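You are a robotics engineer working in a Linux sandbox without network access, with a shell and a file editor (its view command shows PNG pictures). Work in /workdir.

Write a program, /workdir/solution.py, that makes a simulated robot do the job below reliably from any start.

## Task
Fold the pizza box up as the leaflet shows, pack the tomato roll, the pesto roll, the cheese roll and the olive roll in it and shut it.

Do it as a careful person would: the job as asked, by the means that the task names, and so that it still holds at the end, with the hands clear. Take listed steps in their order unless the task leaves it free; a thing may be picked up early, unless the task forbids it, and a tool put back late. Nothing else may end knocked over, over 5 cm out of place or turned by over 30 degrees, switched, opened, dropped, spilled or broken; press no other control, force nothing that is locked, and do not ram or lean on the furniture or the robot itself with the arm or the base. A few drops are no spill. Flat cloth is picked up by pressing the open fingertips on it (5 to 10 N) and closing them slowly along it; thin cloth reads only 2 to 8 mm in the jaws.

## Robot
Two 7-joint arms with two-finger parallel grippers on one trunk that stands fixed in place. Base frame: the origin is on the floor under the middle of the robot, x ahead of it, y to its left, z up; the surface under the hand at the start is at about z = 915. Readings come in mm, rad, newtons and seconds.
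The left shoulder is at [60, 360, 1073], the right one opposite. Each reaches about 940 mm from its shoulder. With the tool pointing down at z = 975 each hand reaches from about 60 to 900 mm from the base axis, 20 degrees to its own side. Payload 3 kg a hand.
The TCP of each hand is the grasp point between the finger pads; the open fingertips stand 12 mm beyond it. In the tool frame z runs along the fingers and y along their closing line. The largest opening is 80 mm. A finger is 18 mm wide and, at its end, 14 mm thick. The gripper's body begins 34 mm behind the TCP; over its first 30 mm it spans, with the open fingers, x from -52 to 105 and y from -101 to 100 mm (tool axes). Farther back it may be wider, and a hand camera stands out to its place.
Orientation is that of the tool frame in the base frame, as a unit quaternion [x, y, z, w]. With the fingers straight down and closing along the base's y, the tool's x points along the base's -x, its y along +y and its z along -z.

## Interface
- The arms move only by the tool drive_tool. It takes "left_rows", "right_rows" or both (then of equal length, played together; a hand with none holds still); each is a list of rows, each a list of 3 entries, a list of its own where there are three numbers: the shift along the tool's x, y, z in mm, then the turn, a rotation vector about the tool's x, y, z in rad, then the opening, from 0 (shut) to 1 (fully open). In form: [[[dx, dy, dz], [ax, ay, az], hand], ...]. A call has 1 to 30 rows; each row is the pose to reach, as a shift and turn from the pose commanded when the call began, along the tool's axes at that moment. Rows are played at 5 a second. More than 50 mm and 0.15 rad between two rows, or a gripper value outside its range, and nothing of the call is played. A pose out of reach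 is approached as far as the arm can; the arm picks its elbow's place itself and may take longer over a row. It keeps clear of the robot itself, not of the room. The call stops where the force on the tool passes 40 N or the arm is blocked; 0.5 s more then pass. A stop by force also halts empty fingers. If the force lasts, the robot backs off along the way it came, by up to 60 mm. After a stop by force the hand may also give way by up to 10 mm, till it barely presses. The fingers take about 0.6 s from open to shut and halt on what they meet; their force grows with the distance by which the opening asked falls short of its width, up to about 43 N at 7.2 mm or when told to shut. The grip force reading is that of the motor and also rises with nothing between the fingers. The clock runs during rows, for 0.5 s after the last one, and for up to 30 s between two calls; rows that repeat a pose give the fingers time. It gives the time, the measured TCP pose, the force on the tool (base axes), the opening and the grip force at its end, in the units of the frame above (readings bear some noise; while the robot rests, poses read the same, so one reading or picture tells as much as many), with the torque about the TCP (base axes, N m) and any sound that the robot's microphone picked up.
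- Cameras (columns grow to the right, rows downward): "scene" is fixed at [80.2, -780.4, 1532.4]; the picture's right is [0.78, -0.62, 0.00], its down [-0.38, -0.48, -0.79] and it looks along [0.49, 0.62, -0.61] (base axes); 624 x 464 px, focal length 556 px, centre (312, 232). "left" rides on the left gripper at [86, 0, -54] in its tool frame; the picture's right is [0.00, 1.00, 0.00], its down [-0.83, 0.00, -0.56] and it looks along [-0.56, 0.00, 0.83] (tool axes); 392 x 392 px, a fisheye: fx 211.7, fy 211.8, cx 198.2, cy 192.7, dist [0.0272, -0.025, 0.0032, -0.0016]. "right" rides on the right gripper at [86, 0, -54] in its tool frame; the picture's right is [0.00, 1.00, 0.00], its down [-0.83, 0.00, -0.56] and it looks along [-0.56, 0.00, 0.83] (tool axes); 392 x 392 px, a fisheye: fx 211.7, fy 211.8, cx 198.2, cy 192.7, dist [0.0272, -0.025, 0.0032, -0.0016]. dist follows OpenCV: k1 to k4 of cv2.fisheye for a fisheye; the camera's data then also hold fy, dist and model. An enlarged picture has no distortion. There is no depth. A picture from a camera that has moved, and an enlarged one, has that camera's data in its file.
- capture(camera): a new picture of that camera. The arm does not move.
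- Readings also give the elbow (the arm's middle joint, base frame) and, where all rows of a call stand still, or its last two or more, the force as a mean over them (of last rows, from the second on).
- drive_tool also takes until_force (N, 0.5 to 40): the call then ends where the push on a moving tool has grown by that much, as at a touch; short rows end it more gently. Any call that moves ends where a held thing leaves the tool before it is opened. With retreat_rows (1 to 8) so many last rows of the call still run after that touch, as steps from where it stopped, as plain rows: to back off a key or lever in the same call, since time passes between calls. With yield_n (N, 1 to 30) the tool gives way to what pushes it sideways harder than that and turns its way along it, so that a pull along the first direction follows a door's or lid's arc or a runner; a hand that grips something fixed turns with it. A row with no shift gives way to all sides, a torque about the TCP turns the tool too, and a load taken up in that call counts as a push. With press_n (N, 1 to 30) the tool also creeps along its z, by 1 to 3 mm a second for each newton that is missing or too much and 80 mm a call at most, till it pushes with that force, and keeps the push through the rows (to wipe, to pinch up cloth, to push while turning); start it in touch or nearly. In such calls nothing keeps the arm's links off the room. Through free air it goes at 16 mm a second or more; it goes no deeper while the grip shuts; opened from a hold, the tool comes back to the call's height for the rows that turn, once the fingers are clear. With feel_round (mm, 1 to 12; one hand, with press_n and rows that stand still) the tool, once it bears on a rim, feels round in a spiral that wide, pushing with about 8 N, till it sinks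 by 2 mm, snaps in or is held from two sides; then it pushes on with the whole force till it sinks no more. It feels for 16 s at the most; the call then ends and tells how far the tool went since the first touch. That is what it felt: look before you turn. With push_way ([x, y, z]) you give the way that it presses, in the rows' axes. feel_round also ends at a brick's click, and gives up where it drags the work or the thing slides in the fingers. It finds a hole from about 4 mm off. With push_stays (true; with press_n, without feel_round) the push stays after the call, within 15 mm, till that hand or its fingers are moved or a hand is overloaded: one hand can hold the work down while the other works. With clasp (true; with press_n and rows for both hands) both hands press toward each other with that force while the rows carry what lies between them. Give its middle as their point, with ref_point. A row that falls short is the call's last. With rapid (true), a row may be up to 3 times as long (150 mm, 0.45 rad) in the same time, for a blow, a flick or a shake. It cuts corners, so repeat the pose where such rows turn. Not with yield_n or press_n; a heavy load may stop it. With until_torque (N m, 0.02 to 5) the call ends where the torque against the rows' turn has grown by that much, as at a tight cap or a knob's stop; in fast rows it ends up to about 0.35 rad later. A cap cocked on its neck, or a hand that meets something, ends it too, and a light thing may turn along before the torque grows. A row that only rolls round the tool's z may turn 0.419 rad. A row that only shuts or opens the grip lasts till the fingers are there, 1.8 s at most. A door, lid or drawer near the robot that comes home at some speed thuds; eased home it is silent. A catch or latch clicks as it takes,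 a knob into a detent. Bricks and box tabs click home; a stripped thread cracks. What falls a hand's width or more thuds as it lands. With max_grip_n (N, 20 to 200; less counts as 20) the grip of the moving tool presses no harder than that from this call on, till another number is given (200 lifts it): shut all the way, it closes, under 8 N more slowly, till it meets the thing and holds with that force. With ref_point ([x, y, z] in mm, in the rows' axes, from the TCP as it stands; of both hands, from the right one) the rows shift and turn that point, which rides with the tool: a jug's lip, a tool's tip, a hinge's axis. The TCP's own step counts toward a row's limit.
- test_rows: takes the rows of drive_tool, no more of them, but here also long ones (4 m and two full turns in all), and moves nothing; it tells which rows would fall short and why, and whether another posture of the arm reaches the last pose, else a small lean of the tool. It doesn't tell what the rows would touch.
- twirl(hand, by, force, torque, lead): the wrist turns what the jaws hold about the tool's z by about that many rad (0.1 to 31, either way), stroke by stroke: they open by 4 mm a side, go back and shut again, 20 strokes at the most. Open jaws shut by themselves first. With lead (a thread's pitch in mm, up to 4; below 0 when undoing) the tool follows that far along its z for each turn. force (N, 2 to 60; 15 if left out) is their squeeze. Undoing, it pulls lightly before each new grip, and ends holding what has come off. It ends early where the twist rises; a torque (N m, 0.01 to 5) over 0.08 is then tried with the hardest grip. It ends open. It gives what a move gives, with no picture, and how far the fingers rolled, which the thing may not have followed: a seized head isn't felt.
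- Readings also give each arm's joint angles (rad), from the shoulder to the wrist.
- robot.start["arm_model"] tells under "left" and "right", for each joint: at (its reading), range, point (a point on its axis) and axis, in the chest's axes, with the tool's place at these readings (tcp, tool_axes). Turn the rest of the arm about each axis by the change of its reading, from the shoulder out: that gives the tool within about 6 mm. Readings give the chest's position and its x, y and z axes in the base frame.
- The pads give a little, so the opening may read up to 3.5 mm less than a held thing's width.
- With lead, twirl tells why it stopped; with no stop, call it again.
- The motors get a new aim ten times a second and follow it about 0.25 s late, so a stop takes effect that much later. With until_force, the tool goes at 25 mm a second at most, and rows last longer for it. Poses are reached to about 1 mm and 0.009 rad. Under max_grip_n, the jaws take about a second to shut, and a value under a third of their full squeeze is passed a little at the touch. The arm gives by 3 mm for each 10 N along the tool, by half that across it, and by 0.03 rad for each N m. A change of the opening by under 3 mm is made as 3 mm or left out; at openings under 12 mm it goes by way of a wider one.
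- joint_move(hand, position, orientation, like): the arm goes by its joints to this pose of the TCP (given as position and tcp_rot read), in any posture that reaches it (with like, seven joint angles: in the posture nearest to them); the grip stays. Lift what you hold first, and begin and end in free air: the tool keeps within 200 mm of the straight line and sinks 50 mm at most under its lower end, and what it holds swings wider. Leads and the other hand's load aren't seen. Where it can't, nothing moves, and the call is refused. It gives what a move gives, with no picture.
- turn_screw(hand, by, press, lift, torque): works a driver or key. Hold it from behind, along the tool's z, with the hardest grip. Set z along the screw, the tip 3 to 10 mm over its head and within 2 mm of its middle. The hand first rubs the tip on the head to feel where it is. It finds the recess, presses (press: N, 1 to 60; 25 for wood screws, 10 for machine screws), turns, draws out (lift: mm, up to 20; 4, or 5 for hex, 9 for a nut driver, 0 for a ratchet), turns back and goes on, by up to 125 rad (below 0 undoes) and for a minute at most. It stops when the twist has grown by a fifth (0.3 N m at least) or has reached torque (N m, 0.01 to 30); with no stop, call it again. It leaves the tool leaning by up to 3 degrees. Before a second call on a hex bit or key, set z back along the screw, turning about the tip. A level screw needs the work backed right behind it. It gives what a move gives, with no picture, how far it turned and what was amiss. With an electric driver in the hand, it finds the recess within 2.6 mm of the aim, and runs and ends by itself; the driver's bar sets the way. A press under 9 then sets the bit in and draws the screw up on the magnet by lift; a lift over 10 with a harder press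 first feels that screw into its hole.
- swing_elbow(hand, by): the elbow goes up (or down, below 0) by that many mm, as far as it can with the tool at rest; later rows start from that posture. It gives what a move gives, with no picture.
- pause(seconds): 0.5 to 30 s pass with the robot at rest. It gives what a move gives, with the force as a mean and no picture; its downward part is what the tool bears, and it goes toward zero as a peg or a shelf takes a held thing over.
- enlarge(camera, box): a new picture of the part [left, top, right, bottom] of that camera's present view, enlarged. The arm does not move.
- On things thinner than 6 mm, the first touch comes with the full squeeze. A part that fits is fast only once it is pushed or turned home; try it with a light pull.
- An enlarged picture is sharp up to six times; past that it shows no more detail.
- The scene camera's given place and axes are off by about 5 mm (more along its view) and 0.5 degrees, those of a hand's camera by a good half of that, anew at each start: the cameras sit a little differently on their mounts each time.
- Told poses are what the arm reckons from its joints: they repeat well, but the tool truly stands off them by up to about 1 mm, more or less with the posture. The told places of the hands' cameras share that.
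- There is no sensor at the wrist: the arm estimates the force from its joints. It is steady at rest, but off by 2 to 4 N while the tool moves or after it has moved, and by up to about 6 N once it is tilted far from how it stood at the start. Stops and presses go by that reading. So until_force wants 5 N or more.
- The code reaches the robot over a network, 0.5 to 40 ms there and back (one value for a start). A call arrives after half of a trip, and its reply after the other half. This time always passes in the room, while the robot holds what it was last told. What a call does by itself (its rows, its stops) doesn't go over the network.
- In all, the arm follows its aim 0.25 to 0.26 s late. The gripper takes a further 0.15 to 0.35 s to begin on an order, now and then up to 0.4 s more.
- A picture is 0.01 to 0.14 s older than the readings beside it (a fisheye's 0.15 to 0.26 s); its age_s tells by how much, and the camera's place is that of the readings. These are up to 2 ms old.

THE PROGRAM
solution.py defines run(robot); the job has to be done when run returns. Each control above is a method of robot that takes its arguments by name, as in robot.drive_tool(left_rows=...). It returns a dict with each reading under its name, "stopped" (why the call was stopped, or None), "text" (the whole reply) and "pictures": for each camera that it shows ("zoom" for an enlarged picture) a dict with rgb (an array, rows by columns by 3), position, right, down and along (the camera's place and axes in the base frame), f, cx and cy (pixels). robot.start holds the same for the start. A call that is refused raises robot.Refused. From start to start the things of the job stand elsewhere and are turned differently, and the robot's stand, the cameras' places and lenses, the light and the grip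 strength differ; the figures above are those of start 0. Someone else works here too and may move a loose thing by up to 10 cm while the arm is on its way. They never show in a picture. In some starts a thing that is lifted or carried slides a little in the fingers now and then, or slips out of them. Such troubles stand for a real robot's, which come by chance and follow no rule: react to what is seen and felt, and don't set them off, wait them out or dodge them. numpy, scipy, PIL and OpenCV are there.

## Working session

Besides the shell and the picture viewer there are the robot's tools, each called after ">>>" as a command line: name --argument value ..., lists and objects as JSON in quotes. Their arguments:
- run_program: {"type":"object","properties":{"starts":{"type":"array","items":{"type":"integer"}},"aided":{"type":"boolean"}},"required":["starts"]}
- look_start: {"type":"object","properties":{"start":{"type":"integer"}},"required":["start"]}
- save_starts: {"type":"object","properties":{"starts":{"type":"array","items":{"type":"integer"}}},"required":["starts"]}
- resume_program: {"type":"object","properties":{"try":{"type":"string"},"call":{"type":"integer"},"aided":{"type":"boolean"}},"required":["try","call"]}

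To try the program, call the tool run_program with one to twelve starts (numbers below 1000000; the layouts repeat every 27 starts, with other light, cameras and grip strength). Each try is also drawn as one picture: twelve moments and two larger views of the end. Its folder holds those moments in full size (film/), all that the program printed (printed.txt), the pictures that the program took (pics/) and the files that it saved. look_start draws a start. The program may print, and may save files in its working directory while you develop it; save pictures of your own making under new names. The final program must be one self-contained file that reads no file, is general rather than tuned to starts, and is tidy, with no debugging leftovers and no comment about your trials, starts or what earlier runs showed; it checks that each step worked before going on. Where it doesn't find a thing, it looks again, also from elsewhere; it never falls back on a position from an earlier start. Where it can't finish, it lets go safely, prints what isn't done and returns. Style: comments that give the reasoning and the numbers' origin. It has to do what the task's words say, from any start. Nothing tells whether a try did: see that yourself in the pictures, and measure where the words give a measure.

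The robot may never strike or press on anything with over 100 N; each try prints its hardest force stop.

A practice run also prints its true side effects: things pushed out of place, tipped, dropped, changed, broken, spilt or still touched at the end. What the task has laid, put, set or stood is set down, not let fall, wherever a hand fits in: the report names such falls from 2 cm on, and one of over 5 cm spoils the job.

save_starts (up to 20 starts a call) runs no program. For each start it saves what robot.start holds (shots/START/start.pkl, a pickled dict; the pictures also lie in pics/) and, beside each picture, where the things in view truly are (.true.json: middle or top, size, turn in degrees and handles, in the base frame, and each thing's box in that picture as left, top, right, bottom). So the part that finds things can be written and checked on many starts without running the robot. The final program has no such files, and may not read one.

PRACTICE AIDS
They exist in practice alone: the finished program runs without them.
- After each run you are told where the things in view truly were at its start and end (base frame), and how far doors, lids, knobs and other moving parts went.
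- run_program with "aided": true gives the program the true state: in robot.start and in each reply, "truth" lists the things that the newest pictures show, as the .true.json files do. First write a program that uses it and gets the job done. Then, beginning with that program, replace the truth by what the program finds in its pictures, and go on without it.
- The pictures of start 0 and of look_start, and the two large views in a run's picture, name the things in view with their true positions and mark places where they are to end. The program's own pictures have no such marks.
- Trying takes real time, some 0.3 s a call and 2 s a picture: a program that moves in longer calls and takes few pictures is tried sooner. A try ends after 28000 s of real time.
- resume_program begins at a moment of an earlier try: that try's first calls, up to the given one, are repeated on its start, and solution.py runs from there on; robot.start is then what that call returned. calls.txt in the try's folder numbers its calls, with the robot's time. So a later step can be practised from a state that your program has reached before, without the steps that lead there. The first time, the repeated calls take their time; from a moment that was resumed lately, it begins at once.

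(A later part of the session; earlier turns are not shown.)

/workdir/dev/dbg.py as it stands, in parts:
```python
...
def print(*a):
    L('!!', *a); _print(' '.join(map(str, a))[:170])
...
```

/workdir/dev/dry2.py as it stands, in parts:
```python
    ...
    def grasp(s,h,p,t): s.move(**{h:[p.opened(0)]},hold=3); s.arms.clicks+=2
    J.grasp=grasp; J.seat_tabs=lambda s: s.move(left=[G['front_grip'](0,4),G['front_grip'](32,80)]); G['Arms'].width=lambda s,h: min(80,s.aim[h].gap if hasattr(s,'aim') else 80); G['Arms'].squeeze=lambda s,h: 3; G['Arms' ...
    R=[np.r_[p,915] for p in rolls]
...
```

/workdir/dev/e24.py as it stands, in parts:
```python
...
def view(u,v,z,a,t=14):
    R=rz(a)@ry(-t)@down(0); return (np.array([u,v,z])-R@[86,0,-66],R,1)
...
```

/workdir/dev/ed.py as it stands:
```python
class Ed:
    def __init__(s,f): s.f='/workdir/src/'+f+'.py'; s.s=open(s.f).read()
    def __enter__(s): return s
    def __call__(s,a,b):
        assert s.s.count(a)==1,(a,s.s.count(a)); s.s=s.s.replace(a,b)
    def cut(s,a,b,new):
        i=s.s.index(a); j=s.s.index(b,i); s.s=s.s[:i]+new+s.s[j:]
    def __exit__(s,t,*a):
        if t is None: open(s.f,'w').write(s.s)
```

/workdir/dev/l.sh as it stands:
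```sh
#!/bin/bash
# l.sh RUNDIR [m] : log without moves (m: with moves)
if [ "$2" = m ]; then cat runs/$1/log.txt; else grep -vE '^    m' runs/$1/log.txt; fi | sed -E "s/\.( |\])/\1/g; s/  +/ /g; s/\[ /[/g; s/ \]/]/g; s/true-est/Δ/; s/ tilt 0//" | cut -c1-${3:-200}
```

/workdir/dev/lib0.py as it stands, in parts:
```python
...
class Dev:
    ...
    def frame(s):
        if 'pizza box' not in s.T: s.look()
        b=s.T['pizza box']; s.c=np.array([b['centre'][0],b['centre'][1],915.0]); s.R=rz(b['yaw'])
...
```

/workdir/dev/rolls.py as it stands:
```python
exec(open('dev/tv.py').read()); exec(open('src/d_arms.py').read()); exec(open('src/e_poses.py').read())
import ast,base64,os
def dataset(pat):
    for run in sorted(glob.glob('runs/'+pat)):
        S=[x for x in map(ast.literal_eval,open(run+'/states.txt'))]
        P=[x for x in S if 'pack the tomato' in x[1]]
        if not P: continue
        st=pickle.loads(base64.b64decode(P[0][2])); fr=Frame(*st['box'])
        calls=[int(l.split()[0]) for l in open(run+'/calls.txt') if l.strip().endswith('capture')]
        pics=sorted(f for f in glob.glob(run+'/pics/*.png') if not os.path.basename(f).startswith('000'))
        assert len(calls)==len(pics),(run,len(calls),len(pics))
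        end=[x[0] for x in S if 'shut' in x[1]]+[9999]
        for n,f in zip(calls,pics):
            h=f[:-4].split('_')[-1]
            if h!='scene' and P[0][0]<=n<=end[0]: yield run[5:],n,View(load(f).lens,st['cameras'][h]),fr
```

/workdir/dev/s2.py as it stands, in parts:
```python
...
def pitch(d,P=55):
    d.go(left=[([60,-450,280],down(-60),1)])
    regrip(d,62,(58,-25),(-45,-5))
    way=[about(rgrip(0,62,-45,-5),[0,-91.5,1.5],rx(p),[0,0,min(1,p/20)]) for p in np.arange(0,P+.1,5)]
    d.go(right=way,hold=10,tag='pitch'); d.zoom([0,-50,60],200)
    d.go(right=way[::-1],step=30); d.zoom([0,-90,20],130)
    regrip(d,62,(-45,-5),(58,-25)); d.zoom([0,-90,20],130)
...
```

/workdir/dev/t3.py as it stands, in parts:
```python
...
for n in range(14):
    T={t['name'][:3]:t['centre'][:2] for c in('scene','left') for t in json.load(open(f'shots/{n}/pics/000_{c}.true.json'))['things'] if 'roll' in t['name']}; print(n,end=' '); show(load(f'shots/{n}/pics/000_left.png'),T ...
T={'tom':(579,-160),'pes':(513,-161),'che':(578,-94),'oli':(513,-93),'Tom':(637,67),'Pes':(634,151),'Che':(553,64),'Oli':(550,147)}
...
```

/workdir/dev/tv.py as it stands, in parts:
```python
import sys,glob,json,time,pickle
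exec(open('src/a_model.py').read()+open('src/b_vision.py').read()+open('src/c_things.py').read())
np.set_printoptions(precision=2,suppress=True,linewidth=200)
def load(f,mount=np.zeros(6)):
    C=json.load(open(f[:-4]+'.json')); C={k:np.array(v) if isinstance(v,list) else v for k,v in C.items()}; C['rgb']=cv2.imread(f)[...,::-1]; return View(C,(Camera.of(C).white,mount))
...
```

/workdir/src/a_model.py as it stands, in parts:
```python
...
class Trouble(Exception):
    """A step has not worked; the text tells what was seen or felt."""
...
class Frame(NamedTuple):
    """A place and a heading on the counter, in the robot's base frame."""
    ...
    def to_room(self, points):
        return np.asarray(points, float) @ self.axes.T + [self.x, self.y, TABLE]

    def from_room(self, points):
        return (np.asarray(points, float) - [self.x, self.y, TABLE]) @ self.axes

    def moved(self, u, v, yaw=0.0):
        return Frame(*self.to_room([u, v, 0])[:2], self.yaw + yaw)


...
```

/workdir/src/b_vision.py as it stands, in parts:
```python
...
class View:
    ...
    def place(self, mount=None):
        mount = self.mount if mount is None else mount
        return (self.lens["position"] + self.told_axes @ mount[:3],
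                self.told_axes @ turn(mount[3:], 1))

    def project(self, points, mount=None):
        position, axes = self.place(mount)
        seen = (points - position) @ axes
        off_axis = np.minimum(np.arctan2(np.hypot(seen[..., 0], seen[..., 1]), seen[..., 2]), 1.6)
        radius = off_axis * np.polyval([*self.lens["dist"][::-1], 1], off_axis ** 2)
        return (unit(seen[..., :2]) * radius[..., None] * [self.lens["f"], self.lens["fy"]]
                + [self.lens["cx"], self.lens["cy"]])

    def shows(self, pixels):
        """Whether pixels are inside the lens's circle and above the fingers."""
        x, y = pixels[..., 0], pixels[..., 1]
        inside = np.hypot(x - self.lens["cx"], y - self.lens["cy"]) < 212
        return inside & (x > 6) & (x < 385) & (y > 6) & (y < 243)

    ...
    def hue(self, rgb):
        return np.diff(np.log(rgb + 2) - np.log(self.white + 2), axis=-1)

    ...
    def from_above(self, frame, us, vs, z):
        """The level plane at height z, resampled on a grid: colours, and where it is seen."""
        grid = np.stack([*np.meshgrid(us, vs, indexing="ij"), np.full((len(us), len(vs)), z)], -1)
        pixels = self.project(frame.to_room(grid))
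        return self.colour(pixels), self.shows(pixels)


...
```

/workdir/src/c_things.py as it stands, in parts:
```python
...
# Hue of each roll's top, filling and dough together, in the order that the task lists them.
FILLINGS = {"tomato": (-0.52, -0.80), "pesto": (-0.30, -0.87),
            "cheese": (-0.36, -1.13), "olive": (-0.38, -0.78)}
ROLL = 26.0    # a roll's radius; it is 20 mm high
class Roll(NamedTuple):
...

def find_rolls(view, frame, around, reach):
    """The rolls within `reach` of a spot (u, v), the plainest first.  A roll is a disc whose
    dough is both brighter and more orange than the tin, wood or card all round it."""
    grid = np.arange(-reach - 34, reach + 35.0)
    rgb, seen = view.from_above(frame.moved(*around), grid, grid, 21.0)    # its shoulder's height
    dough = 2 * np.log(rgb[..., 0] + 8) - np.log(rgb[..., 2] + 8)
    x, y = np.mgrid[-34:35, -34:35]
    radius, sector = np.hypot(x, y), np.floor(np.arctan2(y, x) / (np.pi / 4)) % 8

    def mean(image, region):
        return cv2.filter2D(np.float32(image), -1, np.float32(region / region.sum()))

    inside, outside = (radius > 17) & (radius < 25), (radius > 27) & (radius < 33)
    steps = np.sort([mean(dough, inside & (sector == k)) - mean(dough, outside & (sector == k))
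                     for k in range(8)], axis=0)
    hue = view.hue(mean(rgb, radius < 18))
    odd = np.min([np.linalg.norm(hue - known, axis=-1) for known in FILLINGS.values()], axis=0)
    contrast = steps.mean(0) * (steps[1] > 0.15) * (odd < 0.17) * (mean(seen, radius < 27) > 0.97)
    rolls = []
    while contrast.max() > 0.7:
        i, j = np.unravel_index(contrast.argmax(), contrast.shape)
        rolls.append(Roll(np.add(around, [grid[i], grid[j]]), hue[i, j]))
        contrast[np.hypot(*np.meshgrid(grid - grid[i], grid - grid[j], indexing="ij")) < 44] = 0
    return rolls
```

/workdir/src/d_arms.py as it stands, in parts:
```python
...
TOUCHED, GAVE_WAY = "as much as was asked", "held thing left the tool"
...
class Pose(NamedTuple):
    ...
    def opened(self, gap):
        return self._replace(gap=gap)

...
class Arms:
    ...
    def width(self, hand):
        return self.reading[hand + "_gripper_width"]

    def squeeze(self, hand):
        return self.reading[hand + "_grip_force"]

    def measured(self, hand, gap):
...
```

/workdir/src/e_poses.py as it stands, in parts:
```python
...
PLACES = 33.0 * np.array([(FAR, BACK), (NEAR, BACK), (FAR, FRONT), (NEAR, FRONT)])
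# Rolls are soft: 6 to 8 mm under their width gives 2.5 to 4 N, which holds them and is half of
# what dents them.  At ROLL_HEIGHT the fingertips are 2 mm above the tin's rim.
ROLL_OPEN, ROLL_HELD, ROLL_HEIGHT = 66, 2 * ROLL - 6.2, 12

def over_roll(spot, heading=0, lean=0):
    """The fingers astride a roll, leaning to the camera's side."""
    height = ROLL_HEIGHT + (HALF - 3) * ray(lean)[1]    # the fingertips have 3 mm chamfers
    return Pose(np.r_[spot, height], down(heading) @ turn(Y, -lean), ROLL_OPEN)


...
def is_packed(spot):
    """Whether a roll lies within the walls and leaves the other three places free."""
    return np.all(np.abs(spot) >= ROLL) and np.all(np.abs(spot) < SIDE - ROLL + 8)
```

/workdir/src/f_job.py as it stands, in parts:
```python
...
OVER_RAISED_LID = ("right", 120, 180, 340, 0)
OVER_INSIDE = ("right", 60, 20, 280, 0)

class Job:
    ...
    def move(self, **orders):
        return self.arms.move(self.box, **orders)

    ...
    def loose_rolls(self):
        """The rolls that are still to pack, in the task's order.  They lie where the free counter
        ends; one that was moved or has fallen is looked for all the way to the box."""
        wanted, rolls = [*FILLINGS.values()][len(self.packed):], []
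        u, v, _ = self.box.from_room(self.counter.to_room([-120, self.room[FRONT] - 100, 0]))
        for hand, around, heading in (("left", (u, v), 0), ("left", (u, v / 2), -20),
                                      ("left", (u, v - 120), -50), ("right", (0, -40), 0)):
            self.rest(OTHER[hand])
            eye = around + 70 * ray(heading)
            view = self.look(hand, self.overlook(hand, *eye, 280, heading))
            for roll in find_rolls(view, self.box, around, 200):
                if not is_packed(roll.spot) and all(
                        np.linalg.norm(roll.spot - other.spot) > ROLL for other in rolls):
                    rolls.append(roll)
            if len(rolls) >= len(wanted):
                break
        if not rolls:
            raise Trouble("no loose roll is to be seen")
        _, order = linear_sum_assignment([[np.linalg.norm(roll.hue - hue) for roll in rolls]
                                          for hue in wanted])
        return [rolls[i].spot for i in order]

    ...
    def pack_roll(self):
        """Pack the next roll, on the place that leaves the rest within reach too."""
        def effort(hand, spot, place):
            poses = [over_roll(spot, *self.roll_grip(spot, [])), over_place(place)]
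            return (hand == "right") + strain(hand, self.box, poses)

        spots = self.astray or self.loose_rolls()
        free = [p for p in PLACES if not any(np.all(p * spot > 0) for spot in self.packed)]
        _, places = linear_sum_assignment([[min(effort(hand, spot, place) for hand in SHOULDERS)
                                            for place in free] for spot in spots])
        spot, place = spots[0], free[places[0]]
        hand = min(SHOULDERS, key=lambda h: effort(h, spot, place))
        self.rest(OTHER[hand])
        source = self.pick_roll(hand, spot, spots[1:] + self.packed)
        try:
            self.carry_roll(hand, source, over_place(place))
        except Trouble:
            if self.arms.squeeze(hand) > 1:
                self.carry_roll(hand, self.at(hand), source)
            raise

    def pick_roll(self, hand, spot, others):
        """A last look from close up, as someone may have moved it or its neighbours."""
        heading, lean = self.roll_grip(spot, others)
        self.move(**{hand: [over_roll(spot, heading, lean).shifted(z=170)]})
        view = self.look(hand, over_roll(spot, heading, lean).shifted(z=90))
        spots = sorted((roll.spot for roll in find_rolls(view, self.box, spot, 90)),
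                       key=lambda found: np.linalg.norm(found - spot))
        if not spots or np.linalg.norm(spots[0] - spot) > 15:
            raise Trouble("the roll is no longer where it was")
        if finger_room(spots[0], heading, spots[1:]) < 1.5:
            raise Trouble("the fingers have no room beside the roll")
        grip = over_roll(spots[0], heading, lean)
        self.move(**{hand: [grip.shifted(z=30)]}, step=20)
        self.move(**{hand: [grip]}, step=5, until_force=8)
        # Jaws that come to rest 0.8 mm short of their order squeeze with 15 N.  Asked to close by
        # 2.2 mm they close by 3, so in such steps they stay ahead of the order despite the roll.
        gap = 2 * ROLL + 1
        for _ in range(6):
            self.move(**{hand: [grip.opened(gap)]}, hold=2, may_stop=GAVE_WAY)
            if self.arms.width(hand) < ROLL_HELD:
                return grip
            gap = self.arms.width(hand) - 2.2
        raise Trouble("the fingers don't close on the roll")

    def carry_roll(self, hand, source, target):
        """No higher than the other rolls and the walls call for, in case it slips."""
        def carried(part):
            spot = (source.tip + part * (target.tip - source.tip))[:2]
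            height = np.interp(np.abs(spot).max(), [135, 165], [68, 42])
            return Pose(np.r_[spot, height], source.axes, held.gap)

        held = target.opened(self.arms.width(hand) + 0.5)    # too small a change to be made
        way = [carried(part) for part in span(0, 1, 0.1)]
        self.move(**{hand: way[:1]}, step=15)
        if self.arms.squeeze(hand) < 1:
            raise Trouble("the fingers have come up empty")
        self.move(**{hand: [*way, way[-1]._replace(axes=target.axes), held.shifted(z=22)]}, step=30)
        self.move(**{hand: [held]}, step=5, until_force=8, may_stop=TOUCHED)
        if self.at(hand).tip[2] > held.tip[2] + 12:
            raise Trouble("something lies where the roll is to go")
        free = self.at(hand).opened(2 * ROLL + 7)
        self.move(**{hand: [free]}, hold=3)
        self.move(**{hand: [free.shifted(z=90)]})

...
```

```bash
cd /workdir; cat > dev/rolls2.py <<'EOF'
exec(open('dev/rolls.py').read())
def spiral(rgb):
    x,y=np.mgrid[-19:20,-19:20]; rad=np.hypot(x,y); w=(rad<19)/np.sum(rad<19)
    k=w*np.exp(1j*(2*np.pi*rad/7.7-np.arctan2(y,x)))
    f=lambda im,k: cv2.filter2D(np.float32(im),-1,np.float32(k))
    t=np.log(rgb+20); fine=cv2.GaussianBlur(t,(0,0),1)-cv2.GaussianBlur(t,(0,0),2.5)
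    return np.sqrt((f(fine,k.real)**2+f(fine,k.imag)**2).sum(-1)/(f(fine**2,w).sum(-1)+1e-5))
def true_rolls(n):
    T={}
    for c in('scene','left','right'):
        for t in json.load(open(f'shots/{n}/pics/000_{c}.true.json'))['things']: T[t['name']]=t
    return {k:np.array(T[k+' roll']['centre']) for k in FILLINGS}
if __name__=='__main__':
  rows=[]
  for r,n,v,fr in dataset('05[149]_start*'):
    eye=fr.from_room(v.place()[0]); grid=np.arange(-260,261.); c=eye[:2].round()
    rgb,seen=v.from_above(fr.moved(*c),grid,grid,24.); s=spiral(rgb)*(cv2.blur(np.float32(seen),(41,41))>.99)
    T=[fr.from_room(p)[:2] for p in true_rolls(int(r.split('start')[1])).values()]
    while s.max()>.3:
        i,j=np.unravel_index(s.argmax(),s.shape); sp=c+[grid[i],grid[j]]
        d=[np.linalg.norm(sp-t) for t in T]; hue=v.hue(rgb[i-12:i+13,j-12:j+13].mean((0,1)))
        lab=[*FILLINGS][np.argmin(d)] if min(d)<7 else 'box' if np.abs(np.abs(sp)-33).max()<8 else 'other'
        rows.append((lab,s.max(),r,n,sp,hue,sp-T[np.argmin(d)],np.linalg.norm(np.r_[sp,24]-eye)))
        s[np.hypot(*np.meshgrid(grid-grid[i],grid-grid[j],indexing='ij'))<44]=0
  pickle.dump(rows,open('/tmp/rows.pkl','wb'))
  for lab in [*FILLINGS,'box','other']:
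    a=np.sort([x[1] for x in rows if x[0]==lab]); print(lab,len(a),a[:8],a[-8:])
    if lab in FILLINGS:
        e=np.array([x[6] for x in rows if x[0]==lab and x[1]>.4]); print('   err',e.mean(0),e.std(0))
  for x in sorted([x for x in rows if x[0]=='other'],key=lambda x:-x[1])[:24]: print(*x[1:6])
EOF
time python3 dev/rolls2.py
```

```text
tomato 15 [0.61 0.61 0.62 0.63 0.63 0.63 0.64 0.64] [0.64 0.65 0.65 0.65 0.66 0.66 0.66 0.66]
   err [-1.56 -0.54] [1.18 0.96]
pesto 38 [0.41 0.42 0.43 0.48 0.51 0.51 0.52 0.53] [0.66 0.66 0.66 0.66 0.66 0.66 0.67 0.67]
   err [-0.73 -0.46] [1.1 2.3]
cheese 63 [0.32 0.32 0.33 0.33 0.33 0.34 0.34 0.34] [0.6  0.61 0.62 0.62 0.62 0.63 0.63 0.63]
   err [-1.4  -0.07] [0.97 1.27]
olive 50 [0.42 0.43 0.45 0.64 0.64 0.64 0.65 0.65] [0.67 0.68 0.68 0.68 0.68 0.68 0.68 0.68]
   err [-0.92  0.67] [0.93 1.24]
box 53 [0.31 0.32 0.35 0.39 0.46 0.47 0.47 0.49] [0.67 0.67 0.67 0.67 0.67 0.67 0.67 0.67]
other 27 [0.3  0.3  0.3  0.3  0.3  0.3  0.31 0.31] [0.6  0.61 0.61 0.62 0.62 0.65 0.66 0.67]
0.6678987 054_start7 376 [-129. -228.] [-0.39 -0.74]
0.6558054 054_start7 372 [-129. -228.] [-0.34 -0.79]
0.6453412 054_start7 354 [-130. -237.] [-0.35 -0.81]
0.62498486 054_start7 358 [-130. -237.] [-0.4  -0.71]
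0.61911523 059_start8 313 [ -80. -228.] [-0.61 -0.74]
0.61065954 054_start7 369 [-128. -226.] [-0.4  -0.81]
0.6072032 059_start8 309 [ -81. -229.] [-0.57 -0.8 ]
0.6002907 059_start8 338 [ -81. -230.] [-0.62 -0.76]
0.59599185 059_start8 334 [ -82. -230.] [-0.58 -0.81]
0.595257 059_start8 306 [ -82. -226.] [-0.57 -0.72]
0.5443632 054_start7 351 [-130. -234.] [nan nan]
0.54318064 059_start8 331 [ -83. -228.] [-0.58 -0.76]
0.44595104 059_start7 281 [-135. -242.] [nan nan]
0.40448302 054_start7 329 [-135. -239.] [nan nan]
0.39503595 054_start7 249 [-134. -239.] [nan nan]
0.3242704 059_start7 323 [-136. -241.] [nan nan]
0.31614298 059_start6 260 [  45. -458.] [ 0.01 -0.06]
0.31257275 059_start7 263 [  -9. -362.] [-0.   -0.13]
0.30747494 054_start7 252 [ -10. -359.] [-0.   -0.13]
0.30672327 059_start1 310 [-82. -15.] [-0.37 -0.47]
0.3061291 059_start8 403 [-208.  197.] [nan nan]
0.30415413 059_start8 355 [-218.  -97.] [nan nan]
0.30310628 059_start8 406 [  26. -179.] [ 0.   -0.06]
0.30271202 059_start6 302 [  46. -458.] [ 0.01 -0.06]/workdir/dev/rolls2.py:21: RuntimeWarning: Mean of empty slice.
  d=[np.linalg.norm(sp-t) for t in T]; hue=v.hue(rgb[i-12:i+13,j-12:j+13].mean((0,1)))
numpy/_core/_methods.py:136: RuntimeWarning: invalid value encountered in divide
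  ret = um.true_divide(

real	0m15.423s
user	0m15.109s
sys	0m0.652s
```

```bash
cd /workdir; cat > /tmp/t.py <<'EOF'
__name__='x'
exec(open('dev/rolls2.py').read())
x,y=np.mgrid[-19:20,-19:20]; rad=np.hypot(x,y)
f=lambda im,k: cv2.filter2D(np.float32(im),-1,np.float32(k))
def mk(mix,s1,s2,R=19):
    w=(rad<R)/np.sum(rad<R); k=w*np.exp(1j*(2*np.pi*rad/7.7-np.arctan2(y,x)))
    def g(rgb):
        t=np.log(np.maximum(rgb@np.float32(mix),0)+20); fine=cv2.GaussianBlur(t,(0,0),s1)-cv2.GaussianBlur(t,(0,0),s2)
        return np.hypot(f(fine,k.real),f(fine,k.imag))/np.sqrt(f(fine**2,w)+1e-5)
    return g
V={'old':spiral,'RG-B':mk([1,1,-1],1,2.5),'RG-B 1.3/2':mk([1,1,-1],1.3,2),'R17':mk([1,1,-1],1.3,2,17),'G':mk([0,1,0],1.3,2),'.5R+G-B':mk([.5,1,-1],1.3,2),'RG':mk([1,1,0],1.3,2)}
rows=pickle.load(open('/tmp/rows.pkl','rb')); out={k:{'cheese':[],'box':[],'bg':[]} for k in V}; ds=[]
for r,n,v,fr in dataset('05[149]_start*'):
    eye=fr.from_room(v.place()[0]); grid=np.arange(-240,241.); c=eye[:2].round()
    rgb,seen=v.from_above(fr.moved(*c),grid,grid,24.); ok=(cv2.blur(np.float32(seen),(55,55))>.99)
    known=[q.spot for q in find_rolls(v,fr,c,200)]; ch=fr.from_room(true_rolls(int(r.split('start')[1]))['cheese'])[:2]
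    known+=[q[4] for q in rows if q[2:4]==(r,n) and q[1]>.35]
    U,W=np.meshgrid(grid+c[0],grid+c[1],indexing='ij'); far=np.ones(U.shape,bool)
    for q in known: far&=np.hypot(U-q[0],W-q[1])>40
    for k,g in V.items():
        s=g(rgb)*ok; out[k]['bg'].append((s*far).max())
        for q in find_rolls(v,fr,c,200):
            m=s[np.hypot(U-q.spot[0],W-q.spot[1])<7].max()
            if np.linalg.norm(q.spot-ch)<8 and m>0: out[k]['cheese'].append(m)
            elif is_packed(q.spot): out[k]['box'].append(m)
            elif k=='R17' and m<.45: print('weak',r,n,q,m)
for k,o in out.items(): print(k,*[f"{n} {np.percentile(a,[0,5,25,50] if n!='bg' else [50,90,100])}" for n,a in o.items()])
EOF
time python3 /tmp/t.py
```

```text
weak 054_start7 252 Roll(spot=array([-197., -232.]), hue=array([-0.5 , -1.18])) 0.13830455
weak 054_start7 351 Roll(spot=array([-121., -218.]), hue=array([-0.42, -0.84])) 0.1569715
weak 054_start7 369 Roll(spot=array([-120., -218.]), hue=array([-0.41, -0.81])) 0.15972662
weak 059_start1 243 Roll(spot=array([ -25., -205.]), hue=array([-0.35, -1.  ])) 0.20850484
weak 059_start1 243 Roll(spot=array([-105., -198.]), hue=array([-0.48, -0.79])) 0.17347251
weak 059_start1 250 Roll(spot=array([ -33., -296.]), hue=array([-0.42, -0.75])) 0.2705952
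weak 059_start1 250 Roll(spot=array([ -55., -140.]), hue=array([-0.5, -1.1])) 0.19089179
weak 059_start1 264 Roll(spot=array([ -26., -206.]), hue=array([-0.36, -1.  ])) 0.20185018
weak 059_start1 271 Roll(spot=array([ -28., -216.]), hue=array([-0.36, -1.12])) 0.0
weak 059_start1 271 Roll(spot=array([ -74., -148.]), hue=array([-0.48, -1.07])) 0.0
weak 059_start1 285 Roll(spot=array([ -25., -206.]), hue=array([-0.36, -1.  ])) 0.20179237
weak 059_start1 292 Roll(spot=array([ -42., -140.]), hue=array([-0.48, -1.17])) 0.16724773
weak 059_start1 303 Roll(spot=array([ -25., -206.]), hue=array([-0.35, -1.01])) 0.2107482
weak 059_start1 306 Roll(spot=array([  46., -226.]), hue=array([-0.51, -0.84])) 0.14400919
weak 059_start1 310 Roll(spot=array([ -43., -140.]), hue=array([-0.48, -1.14])) 0.17992544
weak 059_start1 321 Roll(spot=array([ -25., -205.]), hue=array([-0.36, -1.03])) 0.24855316
weak 059_start1 328 Roll(spot=array([ -42., -140.]), hue=array([-0.48, -1.11])) 0.15690467
weak 059_start1 339 Roll(spot=array([ -25., -205.]), hue=array([-0.36, -1.02])) 0.20038706
weak 059_start1 346 Roll(spot=array([ -42., -140.]), hue=array([-0.47, -1.1 ])) 0.166348
weak 059_start1 357 Roll(spot=array([ -25., -206.]), hue=array([-0.35, -1.01])) 0.21352321
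weak 059_start8 260 Roll(spot=array([ -89., -191.]), hue=array([-0.51, -0.76])) 0.2371546
weak 059_start8 286 Roll(spot=array([  -7., -196.]), hue=array([-0.36, -0.98])) 0.2670375
weak 059_start8 286 Roll(spot=array([ -92., -192.]), hue=array([-0.5 , -0.74])) 0.24589752
weak 059_start8 306 Roll(spot=array([ -76., -215.]), hue=array([-0.43, -0.73])) 0.19714436
weak 059_start8 306 Roll(spot=array([  -8., -195.]), hue=array([-0.37, -0.98])) 0.23910008
weak 059_start8 313 Roll(spot=array([ -99., -283.]), hue=array([-0.31, -0.83])) 0.2665252
weak 059_start8 331 Roll(spot=array([ -76., -214.]), hue=array([-0.41, -0.75])) 0.16975458
weak 059_start8 338 Roll(spot=array([ -98., -283.]), hue=array([-0.32, -0.85])) 0.36293188
weak 059_start8 403 Roll(spot=array([  -7., -194.]), hue=array([-0.36, -1.  ])) 0.2493421
weak 059_start8 453 Roll(spot=array([  -7., -195.]), hue=array([-0.36, -1.  ])) 0.25980037
old cheese [0.33 0.36 0.43 0.47] box [0.32 0.47 0.62 0.65] bg [0.27 0.3  0.32]
RG-B cheese [0.34 0.4  0.5  0.52] box [0.43 0.55 0.62 0.64] bg [0.27 0.29 0.31]
RG-B 1.3/2 cheese [0.37 0.43 0.52 0.55] box [0.45 0.57 0.62 0.64] bg [0.27 0.29 0.31]
R17 cheese [0.52 0.55 0.59 0.64] box [0.5  0.61 0.64 0.66] bg [0.28 0.31 0.33]
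G cheese [0.34 0.42 0.48 0.5 ] box [0.41 0.54 0.63 0.65] bg [0.28 0.3  0.32]
.5R+G-B cheese [0.4  0.44 0.53 0.57] box [0.48 0.57 0.62 0.64] bg [0.26 0.28 0.3 ]
RG cheese [0.33 0.4  0.47 0.5 ] box [0.4  0.53 0.62 0.65] bg [0.28 0.3  0.32]
real	3m34.132s
user	3m30.270s
sys	0m4.853s
```

```bash
cd /workdir; python3 - <<'EOF'
exec(open('/workdir/dev/ed.py').read())
s=open('src/c_things.py').read()
s=s[:s.index('def find_rolls')]+'''def find_rolls(view, frame, around, reach):
    """The rolls within `reach` of a spot (u, v), the plainest first.  Dough has nearly the colour
    of the wood, so a roll is told by its filling: a spiral of 7.7 mm pitch.  Its correlation with
    the picture's fine pattern is over 0.5 on a roll and under 0.35 anywhere else."""
    grid = np.arange(-reach - 17, reach + 18.0)
    rgb, seen = view.from_above(frame.moved(*around), grid, grid, 23.5)    # the tops' height
    yellow = np.log(np.maximum(rgb @ np.float32([1, 1, -1]), 0) + 20)    # shows the cheese best
    pattern = cv2.GaussianBlur(yellow, (0, 0), 1.3) - cv2.GaussianBlur(yellow, (0, 0), 2)
    x, y = np.mgrid[-17:18, -17:18]
    disc, phase = np.hypot(x, y) < 17, 2 * np.pi * np.hypot(x, y) / 7.7 - np.arctan2(y, x)

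    def mean(image, weight=1):
        return cv2.filter2D(np.float32(image), -1, np.float32(weight * disc / disc.sum()))

    match = np.hypot(mean(pattern, np.cos(phase)), mean(pattern, np.sin(phase)))
    match *= (mean(seen) > 0.99) / np.sqrt(np.abs(mean(pattern ** 2)) + 1e-5)
    hue, rolls = view.hue(mean(rgb)), []
    while match.max() > 0.4:
        i, j = np.unravel_index(match.argmax(), match.shape)
        rolls.append(Roll(np.add(around, [grid[i], grid[j]]), hue[i, j]))
        match[np.hypot(*np.meshgrid(grid - grid[i], grid - grid[j], indexing="ij")) < 44] = 0
    return rolls
'''
open('src/c_things.py','w').write(s)
EOF
cat > /tmp/t.py <<'EOF'
__name__='x'
exec(open('dev/rolls2.py').read())
src=open('src/c_things.py').read().replace('hue[i, j]))','np.r_[hue[i, j], match.max()]))').replace('> 0.4:','> 0.3:'); exec(src)
H={k:[] for k in FILLINGS}
for n in range(14):
    T=true_rolls(n); v=load(f'shots/{n}/pics/000_left.png'); c=np.mean(list(T.values()),0); fr=Frame(*c[:2],180)
    R=find_rolls(v,fr,(0,0),120); o=[]
    for k,p in T.items():
        q=[r for r in R if np.linalg.norm(r.spot-fr.from_room(p)[:2])<12]; d=np.linalg.norm(p-v.place()[0])
        o.append(f"{k[0]} {q[0].hue[2]:.2f}@{d:.0f}" if q else f"{k[0]} {'--' if v.shows(v.project(p)) else 'xx'}@{d:.0f}")
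        if q: H[k].append(q[0].hue[:2])
    print(n,*o,len(R))
for r,n,v,fr in dataset('05[149]_start*'):
    T=true_rolls(int(r.split('start')[1]))
    for q in find_rolls(v,fr,(-40,-150),230):
        k=[k for k,p in T.items() if np.linalg.norm(q.spot-fr.from_room(p)[:2])<7]
        if k and q.hue[2]>.4: H[k[0]].append(q.hue[:2])
        if q.hue[2]<.5: print('   ',r,n,k,q.spot,q.hue,round(np.linalg.norm(fr.to_room([*q.spot,24])-v.place()[0])))
for k,h in H.items(): print(k,len(h),np.mean(h,0),np.std(h,0))
EOF
time python3 /tmp/t.py
```

```text
0 t 0.52@454 p 0.60@421 c 0.36@438 o 0.65@405 4
1 t 0.49@429 p 0.41@419 c 0.41@375 o 0.63@364 4
2 t 0.57@491 p 0.58@464 c 0.46@453 o 0.66@424 4
3 t 0.68@339 p 0.67@348 c 0.49@373 o 0.63@381 4
4 t 0.66@386 p 0.66@372 c 0.61@374 o 0.69@359 4
5 t 0.63@382 p 0.59@408 c --@432 o 0.40@456 3
6 t xx@360 p 0.67@339 c xx@343 o 0.69@321 2
7 t 0.63@450 p 0.62@455 c --@499 o 0.54@503 3
8 t 0.47@417 p 0.54@402 c 0.37@369 o 0.63@352 4
9 t 0.64@339 p 0.68@312 c 0.43@380 o 0.67@356 4
10 t 0.63@418 p 0.54@461 c 0.51@388 o 0.62@435 4
11 t 0.58@409 p 0.58@404 c 0.49@370 o 0.64@364 4
12 t 0.56@469 p 0.46@510 c 0.43@438 o 0.51@482 4
13 t 0.56@405 p 0.59@382 c 0.52@359 o 0.67@332 4
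    054_start7 252 [] [  -8. -360.] [-0.05 -0.16  0.3 ] 268
    054_start7 267 [] [  -5. -189.] [-0.11 -0.27  0.31] 334
    054_start7 369 [] [-36. -30.] [-0.35 -1.18  0.5 ] 276
    054_start7 372 [] [-37. -33.] [-0.34 -1.09  0.39] 369
    054_start7 387 [] [   1. -173.] [-0.11 -0.32  0.31] 324
    059_start7 260 [] [  -6. -193.] [-0.12 -0.28  0.3 ] 336
    059_start7 302 [] [  -5. -191.] [-0.11 -0.3   0.32] 335
    059_start7 326 [] [-35. -33.] [-0.34 -1.14  0.5 ] 372
    059_start7 344 [] [ -81. -268.] [ 0.04 -0.25  0.3 ] 408
    059_start8 331 [] [-116. -147.] [-0.05 -0.18  0.33] 343
    059_start8 377 [] [-112. -201.] [-0.02 -0.19  0.31] 369
    059_start8 380 [] [  71. -100.] [-0.33 -0.48  0.31] 305
    059_start8 403 ['pesto'] [-102. -287.] [-0.32 -0.81  0.49] 423
    059_start8 428 ['pesto'] [-104. -289.] [-0.32 -0.8   0.49] 426
    059_start8 453 [] [-118. -239.] [-0.04 -0.2   0.31] 396
tomato 28 [-0.55 -0.8 ] [0.04 0.03]
pesto 63 [-0.3  -0.88] [0.05 0.03]
cheese 68 [-0.37 -1.15] [0.03 0.04]
olive 64 [-0.39 -0.77] [0.03 0.04]
real	0m12.566s
user	0m11.890s
sys	0m0.992s
```

```bash
cd /workdir; python3 - <<'EOF'
exec(open('/workdir/dev/ed.py').read())
with Ed('c_things') as e:
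    e('''{"tomato": (-0.52, -0.80), "pesto": (-0.30, -0.87),
            "cheese": (-0.36, -1.13), "olive": (-0.38, -0.78)}''','''{"tomato": (-0.55, -0.80), "pesto": (-0.30, -0.88),
            "cheese": (-0.37, -1.15), "olive": (-0.39, -0.77)}''')
    e('''is over 0.5 on a roll and under 0.35 anywhere else.''','''is about 0.6 on a roll and at most 0.3 anywhere else.''')
    e('''    match *= (mean(seen) > 0.99) / np.sqrt(np.abs(mean(pattern ** 2)) + 1e-5)
    hue, rolls = view.hue(mean(rgb)), []
    while match.max() > 0.4:
''','''    hue, rolls = view.hue(mean(rgb)), []
    odd = np.min([np.linalg.norm(hue - known, axis=-1) for known in FILLINGS.values()], axis=0)
    match *= (odd < 0.25) * (mean(seen) > 0.99) / np.sqrt(np.abs(mean(pattern ** 2)) + 1e-5)
    while match.max() > 0.36:
''')
with Ed('d_arms') as e:
    e('''    def squeeze(self, hand):
        return self.reading[hand + "_grip_force"]
''','''    def holds(self, hand):
        """Whether the fingers bear on something.  Empty, the grip force reads 0.1 N; in a light
        grip it scatters by 0.5 N, so it is read four times."""
        forces = [self.robot.pause(seconds=0.5)[hand + "_grip_force"] for _ in range(4)]
        return np.mean(forces) > 0.3
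''')
with Ed('e_poses') as e:
    e.cut('# Rolls are soft:','\n\ndef over_roll','''ROLL_OPEN, ROLL_HEIGHT = 66, 12    # the fingertips are then 2 mm above the tin's rim
''')
with Ed('f_job') as e:
    e('OVER_INSIDE = ("right", 60, 20, 280, 0)','OVER_INSIDE = ("right", 60, 20, 260, 0)')
    e('*eye, 280, heading))','*eye, 260, heading))')
    e('if self.arms.squeeze(hand) > 1:','if self.arms.holds(hand):')
    e.cut('        # Jaws that come to rest 0.8 mm short','        raise Trouble("the fingers don','''        # 2 mm under its width a roll gives 1 N, which holds it.  Jaws that meet resistance short
        # of their order squeeze far harder, which would dent it.  Asked to close by 2.2 mm they
        # close by 3, so from just outside the roll they are past the order when they meet it.
        self.move(**{hand: [grip.opened(2 * ROLL + 1)]})
        for _ in range(2):
            grip = grip.opened(self.arms.width(hand) - 2.2)
            self.move(**{hand: [grip]}, hold=2, may_stop=GAVE_WAY)
            if self.arms.holds(hand):
                return grip
''')
    e('''        held = target.opened(self.arms.width(hand) + 0.5)    # too small a change to be made
''','''        held = target.opened(source.gap)
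''')
    e('if self.arms.squeeze(hand) < 1:','if not self.arms.holds(hand):')
EOF
sed -i "s/G\['Arms'\].squeeze=lambda s,h: 3/G['Arms'].holds=lambda s,h: True/" dev/dry2.py
sed -i 's/> 0.4:/> 0.36:/' /tmp/t.py; sed -i "s/.replace('> 0.36:','> 0.3:')/.replace('> 0.36:','> 0.25:')/; s/if q.hue\[2\]<.5:/if q.hue[2]<.45:/" /tmp/t.py; python3 /tmp/t.py | tail -n +15
bash dev/l.sh 059_start6 m 200 | grep -B12 -A6 "^!!" | cut -c1-170; bash dev/l.sh 059_start7 m 200 | grep -B14 -A2 "^!!" | cut -c1-190
```

```text
    054_start7 249 ['cheese'] [-125. -331.] [-0.41 -1.08  0.28] 472
    054_start7 249 [] [ 66. -82.] [-0.38 -0.61  0.25] 274
    054_start7 256 [] [ -68. -395.] [-0.46 -1.09  0.25] 191
    054_start7 274 [] [ -68. -389.] [-0.45 -1.    0.25] 228
    054_start7 292 [] [  5. -97.] [-0.43 -0.71  0.25] 321
    054_start7 358 [] [-148. -182.] [-0.48 -1.13  0.25] 227
    054_start7 372 [] [-37. -33.] [-0.34 -1.09  0.39] 369
    054_start7 387 [] [-123.  -25.] [-0.45 -1.18  0.26] 317
    059_start1 246 [] [ -98. -143.] [-0.42 -1.    0.28] 299
    059_start1 246 [] [-235. -317.] [-0.44 -0.85  0.25] 359
    059_start1 267 [] [ -62. -124.] [-0.52 -1.15  0.3 ] 295
    059_start1 271 [] [ -39. -361.] [-0.45 -0.83  0.26] 148
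    059_start1 271 [] [-167. -195.] [-0.5  -1.06  0.26] 214
    059_start1 288 [] [ -98. -110.] [-0.47 -1.16  0.26] 313
    059_start1 288 [] [-188.   43.] [-0.5  -1.11  0.25] 443
    059_start1 292 [] [ -73. -352.] [-0.47 -1.07  0.28] 236
    059_start1 306 [] [ -36. -363.] [-0.45 -0.86  0.25] 276
    059_start1 310 [] [-48. -91.] [-0.46 -0.77  0.26] 211
    059_start1 310 [] [ -83. -144.] [-0.41 -1.07  0.25] 207
    059_start1 324 [] [ -97. -143.] [-0.42 -1.02  0.26] 298
    059_start1 324 [] [ -37. -364.] [-0.46 -0.86  0.25] 277
    059_start1 328 [] [ -52. -125.] [-0.51 -1.13  0.28] 195
    059_start1 328 [] [ 42. -88.] [-0.41 -0.63  0.26] 186
    059_start1 342 [] [ -97. -125.] [-0.42 -1.06  0.26] 306
    059_start1 342 [] [-235.   -3.] [-0.54 -1.07  0.25] 437
    059_start1 346 [] [ -83. -124.] [-0.43 -1.06  0.25] 214
    059_start1 357 [] [ 65. -62.] [-0.38 -0.53  0.26] 264
    059_start6 257 [] [  79. -121.] [-0.44 -0.66  0.26] 292
    059_start6 257 [] [ -42. -122.] [-0.56 -1.17  0.25] 309
    059_start6 278 [] [-86.  95.] [-0.33 -0.55  0.27] 308
    059_start6 278 [] [ -70. -177.] [-0.46 -1.06  0.26] 349
    059_start6 281 [] [ -71. -244.] [-0.46 -0.99  0.27] 309
    059_start6 281 [] [  73. -351.] [-0.52 -0.78  0.25] 256
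    059_start6 299 [] [ -70. -197.] [-0.46 -1.06  0.26] 360
    059_start6 302 [] [  23. -230.] [-0.46 -1.    0.27] 298
    059_start6 302 [] [ -71. -232.] [-0.47 -1.01  0.27] 315
    059_start6 320 [] [-85.  95.] [-0.34 -0.54  0.29] 308
    059_start6 320 [] [ -70. -174.] [-0.46 -1.06  0.26] 347
    059_start6 320 [] [  24. -194.] [-0.47 -1.06  0.26] 336
    059_start6 320 [] [  79. -121.] [-0.45 -0.67  0.25] 294
    059_start6 323 [] [  22. -246.] [-0.46 -0.99  0.27] 291
    059_start6 323 [] [ -70. -249.] [-0.45 -0.96  0.25] 308
    059_start7 281 [] [63. 95.] [-0.32 -0.53  0.27] 266
    059_start8 293 [] [ -64. -132.] [-0.52 -1.12  0.27] 159
    059_start8 306 [] [  -1. -127.] [-0.38 -0.78  0.25] 293
    059_start8 309 [] [-101. -118.] [-0.46 -1.11  0.25] 323
    059_start8 334 [] [ -99. -131.] [-0.46 -1.18  0.25] 316
    059_start8 355 [] [ -96. -128.] [-0.46 -1.17  0.26] 316
    059_start8 355 [] [ -91. -395.] [-0.47 -1.09  0.25] 314
    059_start8 380 [] [-100. -123.] [-0.45 -1.14  0.27] 320
    059_start8 380 [] [ -91. -361.] [-0.45 -1.01  0.25] 301
    059_start8 384 [] [ -90. -349.] [-0.44 -1.1   0.25] 173
    059_start8 410 [] [ -97. -142.] [-0.46 -1.15  0.26] 220
    059_start8 435 [] [ -65. -142.] [-0.52 -1.16  0.26] 210
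    059_start8 435 [] [ -89. -349.] [-0.44 -1.09  0.26] 173
tomato 28 [-0.55 -0.8 ] [0.04 0.03]
pesto 63 [-0.3  -0.88] [0.05 0.03]
cheese 69 [-0.37 -1.15] [0.03 0.04]
olive 64 [-0.39 -0.77] [0.03 0.04]
 m6 look:863 t12 R [3.8 130.2 214.2] e [-0.2 0.2 0.2] F [-0.1 -0.2 -0.7] w 80.1 g 0.1 
 #7 fit ok [534.8 -225.5 175.8] share 0.99 doubt 3.6 Δ u 1.0 v -2.5 yaw 0.2 | 
 calib right [2.9 -0.7 -2.3 0.1 -0.1 0.2] share 0.99 Δ u 1.9 v 0.7 yaw 0.5
 m8 look:863 t14 R [43.9 60.3 203.9] e [-0.1 0.3 -0.1] F [2 -0 -1] w 80.1 g 0.0 
 m10 look:863 t16 R [134.3 60 203.7] e [0.3 0 -0.3] F [-0.2 0.1 -0.3] w 80.1 g 0.1 
== draw the blank to the counter's edge call 11 t 16
 m12 look:863 t19 R [-16.4 120.2 203.7] e [-0.4 0.2 -0.3] F [0.3 0.6 -0.6] w 80.1 g 0.0 
 #13 fit ok [536.3 -222.7 175.5] share 0.97 doubt 0.4 Δ u 2.2 v 0.5 yaw 0.5 | 
 m14 drag_blank:948 t22 R [-37.2 17.2 10.8] e [0 0.1 -0.2] F [0.7 -0.3 -1.6] w 80.1 g 0.1 
 m15 drag_blank:949 t23 R [-37.6 17.2 4.3] e [-0.4 0.1 0.3] F [0 0 -0.9] w 80.1 g 0.0 
 m16 drag_blank:950 t25 R [-37.8 17.1 3.4] e [-0.6 -0 -0.6] F [3.7 1.4 9.8] w 79.8 g 0.2 
 m17 drag_blank:951 t28 R [87.3 25.9 3.5] e [-61.6 -5.7 -0.5] F [0.3 -0.6 -0.4] w 80.1 g 0.1 STOP stopped in row 15 (right hand): the force on the tool passed its limit a
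!! draw the blank to the counter's edge: stopped in row 15 (right hand): the force on the tool passed its limit at 40 N (the readings are from after the stop); the comman
 m18 withdraw:1552 t29 R [87.2 25.9 3.5] e [-0.1 -0 0] F [0.2 -0.3 -0.9] w 80.1 g 0.1 
 m19 withdraw:1552 t30 R [87.5 26 53.8] e [-0.1 0.1 0.3] F [-0.5 0.9 -1.4] w 80.1 g 0.0 
 m20 withdraw:1552 t32 R [87.8 26.9 215.1] e [0.2 1 0.1] F [-0.5 -0.2 -1.7] w 80.1 g 0.1 
 m21 rest:859 t35 R [70.7 400.3 264.4] e [0.7 0.3 0.4] F [-0.9 -0.9 -1] w 80.1 g 0.0 
 m22 withdraw:1552 t36 L [-9.8 -469.5 264.5] e [-0.1 -0 0] F [-0.9 -0.2 -0.5] w 80.1 g 0.0 
 m23 withdraw:1552 t37 L [-9.8 -469.5 264.5] e [-0.1 -0 0] F [-0.7 0 -0.6] w 80.1 g 0.1 
--
 m352 lower_lid:1457 t687 R [0.4 113.5 80.7] e [0.4 0.1 0.1] F [0.2 1.2 -1.3] w 79.8 g 0.2 
 m353 lower_lid:1458 t690 R [0.6 61.3 78.1] e [0.6 0 0.1] F [0.5 0.2 -0.6] w 79.8 g 0.1 
 m354 lower_lid:1460 t692 R [0.2 58.8 53] e [0.2 0.5 0.6] F [0.3 0.4 -0.3] w 79.8 g 0.1 
 m355 tuck_flap:1469 t693 L [0.1 -104.5 94.2] e [0.1 -0.1 0.6] F [-3.1 0.3 -1.6] w 79.5 g 0.0 
 m356 tuck_flap:1471 t697 L [-0.7 -82.2 79.3] e [-0.7 -1.7 0.7] F [-1.3 -6.6 0.5] w 79.8 g 0.3 
 m357 tuck_flap:1473 t699 L [-0.3 -86.3 60.5] e [-0.3 -1.2 0.6] F [-3.6 -2 1.4] w 79.5 g 0.1 R [0.1 57.4 49.3] e [0.1 1.1 0.9] F [-0.7 2.8 1] w 80.1 g 0.1 
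 m358 tuck_flap:1475 t700 L [-0.5 -105.7 62.7] e [-0.5 -0.6 0.8] F [-2.3 0.4 -0.9] w 79.5 g 0.0 
 m359 tuck_flap:1476 t702 L [0.5 -66.9 96.9] e [0.5 0.2 0.3] F [-2.3 -0.8 1.4] w 79.5 g 0.1 
 m360 tuck_flap:1478 t707 L [0.3 -67 56.1] e [0.3 0.1 0.5] F [-2.8 -0.8 2] w 79.5 g 0.1 
 m361 tuck_flap:1480 t709 L [-0.5 -155.1 192.5] e [-0.5 0.1 -0.1] F [-3.6 -0.7 0.3] w 79.5 g 0.2 R [0.9 71.4 253.7] e [0.9 -0 0] F [-0.4 -0.1 -1.3] w 80.1 g 0.1 
 m362 look:863 t711 R [44 40.1 194.5] e [-0 0.1 0.5] F [-1 0.5 -1] w 80.1 g 0.0 
 #363 fit ok [378.7 -213.4 179] share 0.90 doubt 0.4 lid:87/93.2 back:91/87.4 Δ u 1.7 v -2.4 yaw 0.0 | back=87 front=89 inner=94 Fbe=90 Ffe=90 lid=93 flap=86 Nbe=90 Nwing
!! The box is folded, packed and shut.
 end t 710.8 back=87 front=89 inner=94 Fside=89 lid=93 Nwing=91 Nside=89 top=85
 at [625.3 -66.6 180.3] depth 90.0
 m223 fold_on_lid:1289 t451 L [30.4 -91.2 20.7] e [-1.2 -0.3 -0] F [0.3 -1.8 0.8] w 9.2 g 36.8 R [0.4 282 125.7] e [0.4 0.2 0.6] F [1.3 0.9 -0.5] w 80.0 g 0.0 
 m224 fold_on_lid:1290 t453 R [0.5 317.9 21.5] e [0.5 0.3 0.5] F [2.1 1.8 0.1] w 80.0 g 0.0 
 m225 fold_on_lid:1291 t454 R [0 300.5 21.2] e [0 0.9 0.2] F [1.2 3 -2.4] w 80.0 g 0.0 
 m226 fold_on_lid:1292 t455 L [30.1 -87.3 20.4] e [-1.5 -0 0.4] F [-0.2 -1.7 0.7] w 9.2 g 37.2 
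 m227 fold_on_lid:1294 t456 R [-0.8 299.7 6.6] e [-0.8 1 2.6] F [0.6 5.2 1.9] w 79.8 g 0.0 
 m228 fold_on_lid:1297 t458 R [-0.9 300 1.2] e [-0.9 1.2 -2.8] F [6.8 5.2 19.9] w 80.0 g 0.0 
 m229 fold_on_lid:1298 t462 R [-1.7 286.3 8.8] e [-1.7 1 -5.5] F [8.1 6.8 26] w 53.0 g 0.1 
 m230 fold_on_lid:1299 t465 R [-1.8 286.1 9.1] e [-1.8 0.8 -5.2] F [4 6.7 22.7] w 53.0 g 0.1 
 m231 fold_on_lid:1300 t468 R [-2.4 296.2 2.3] e [-2.4 -0.9 -3.1] F [1.5 0.7 19.6] w 74.2 g 0.2 
 m232 fold_on_lid:1303 t469 R [-0.1 296.8 7.1] e [-0.1 -0.3 -14.3] F [0.4 1 -0.7] w 74.2 g 0.0 
 m233 fold_on_lid:1305 t471 R [0.4 280.6 81] e [0.4 0.4 -14.6] F [0 0.3 -2.5] w 80.0 g 0.1 
 m234 look:863 t472 R [-11.3 210.7 179.8] e [-0.5 0.1 -14.2] F [0.2 1 -2.3] w 80.0 g 0.0 
 #235 fit ok [624.4 -66.6 180.5] share 0.71 doubt 0.7 back:0/ flap:-12/ Δ u 0.4 v 0.4 yaw 0.5 | front=90 inner=93 Ffe=90 Fwing=91 Fside=89 lid=-1 Nbe=88 Nfe=90 Nside=89 top=88
!! fold in the flap: the look shows it undone
 at [624.4 -66.6 180.5] depth 89.0
 m236 fold_on_lid:1289 t476 L [29.8 -91.2 20.7] e [-0.6 -0.3 -0] F [-0.2 -1.2 0.3] w 9.2 g 36.5 R [1.1 281.3 125.6] e [1.1 -0.5 0.5] F [0.4 0.9 -2.1] w 80.0 g 0.1 
--
 m353 bend_lid:1443 t696 R [-0.4 249.4 106.7] e [-0.4 -0.7 0.6] F [1.9 1.1 0.5] w 80.0 g 0.1 
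 m354 lower_lid:1456 t699 R [-0.4 195.8 67.5] e [-0.4 -0.6 -0.1] F [0.9 0.4 -2.4] w 80.0 g 0.0 
 m355 lower_lid:1457 t701 R [0.3 113.3 81] e [0.3 -0.1 0.3] F [2 3 -1.7] w 80.0 g 0.0 
 m356 lower_lid:1458 t704 R [-0.1 60.7 78.9] e [-0.1 -0.6 0.9] F [0.5 3.1 0.1] w 79.8 g 0.1 
 m357 lower_lid:1460 t706 R [0.5 58.8 53.2] e [0.5 0.4 0.8] F [1.4 3.8 2.7] w 80.0 g 0.2 
 m358 tuck_flap:1469 t707 L [0.1 -104.9 94.3] e [0.1 -0.5 0.6] F [-0.2 -2.9 -0.4] w 80.0 g 0.2 
 m359 tuck_flap:1471 t711 L [-0.6 -82.6 79.6] e [-0.6 -2.1 1] F [0.8 -7 -0.8] w 80.0 g 0.1 
 m360 tuck_flap:1473 t713 L [-0.4 -86.3 60.9] e [-0.4 -1.2 1] F [1.2 -4.2 0.4] w 80.0 g 0.0 R [-0.6 57.6 49.2] e [-0.6 1.2 0.8] F [-0.6 4 -1.1] w 80.0 g 0.1 
 m361 tuck_flap:1475 t714 L [0.1 -105.5 62.5] e [0.1 -0.4 0.6] F [1.3 -2.9 -0.5] w 80.0 g 0.0 
 m362 tuck_flap:1476 t716 L [0.5 -66.9 97.8] e [0.5 0.2 1.2] F [-0 -2.7 -0.9] w 80.0 g 0.1 
 m363 tuck_flap:1478 t721 L [-0 -67.6 56.1] e [-0 -0.5 0.5] F [1.9 -2.9 0.9] w 80.0 g 0.0 
 m364 tuck_flap:1480 t722 L [0.4 -155.7 193.1] e [0.4 -0.5 0.5] F [1.5 -1.9 -1.2] w 80.0 g 0.0 R [1 71.7 254.3] e [1 0.2 0.7] F [1.1 1.6 -2.4] w 80.0 g 0.1 
 m365 look:863 t724 R [43.9 40.4 195] e [-0.1 0.4 1] F [1.4 2.3 -1.2] w 80.0 g 0.0 
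 #366 fit ok [624 -66.9 180.6] share 0.90 doubt 0.4 lid:89/93.4 back:90/87.4 Δ u -0.1 v -1.9 yaw 0.4 | back=87 front=89 inner=93 lid=93 flap=86 Nbe=90 Nfe=90 Nwing=91 Nside=89 top=86
!! The box is folded, packed and shut.
 end t 724.0 back=87 front=89 inner=93 Fside=89 lid=93 Nwing=91 Nside=89 top=86
```

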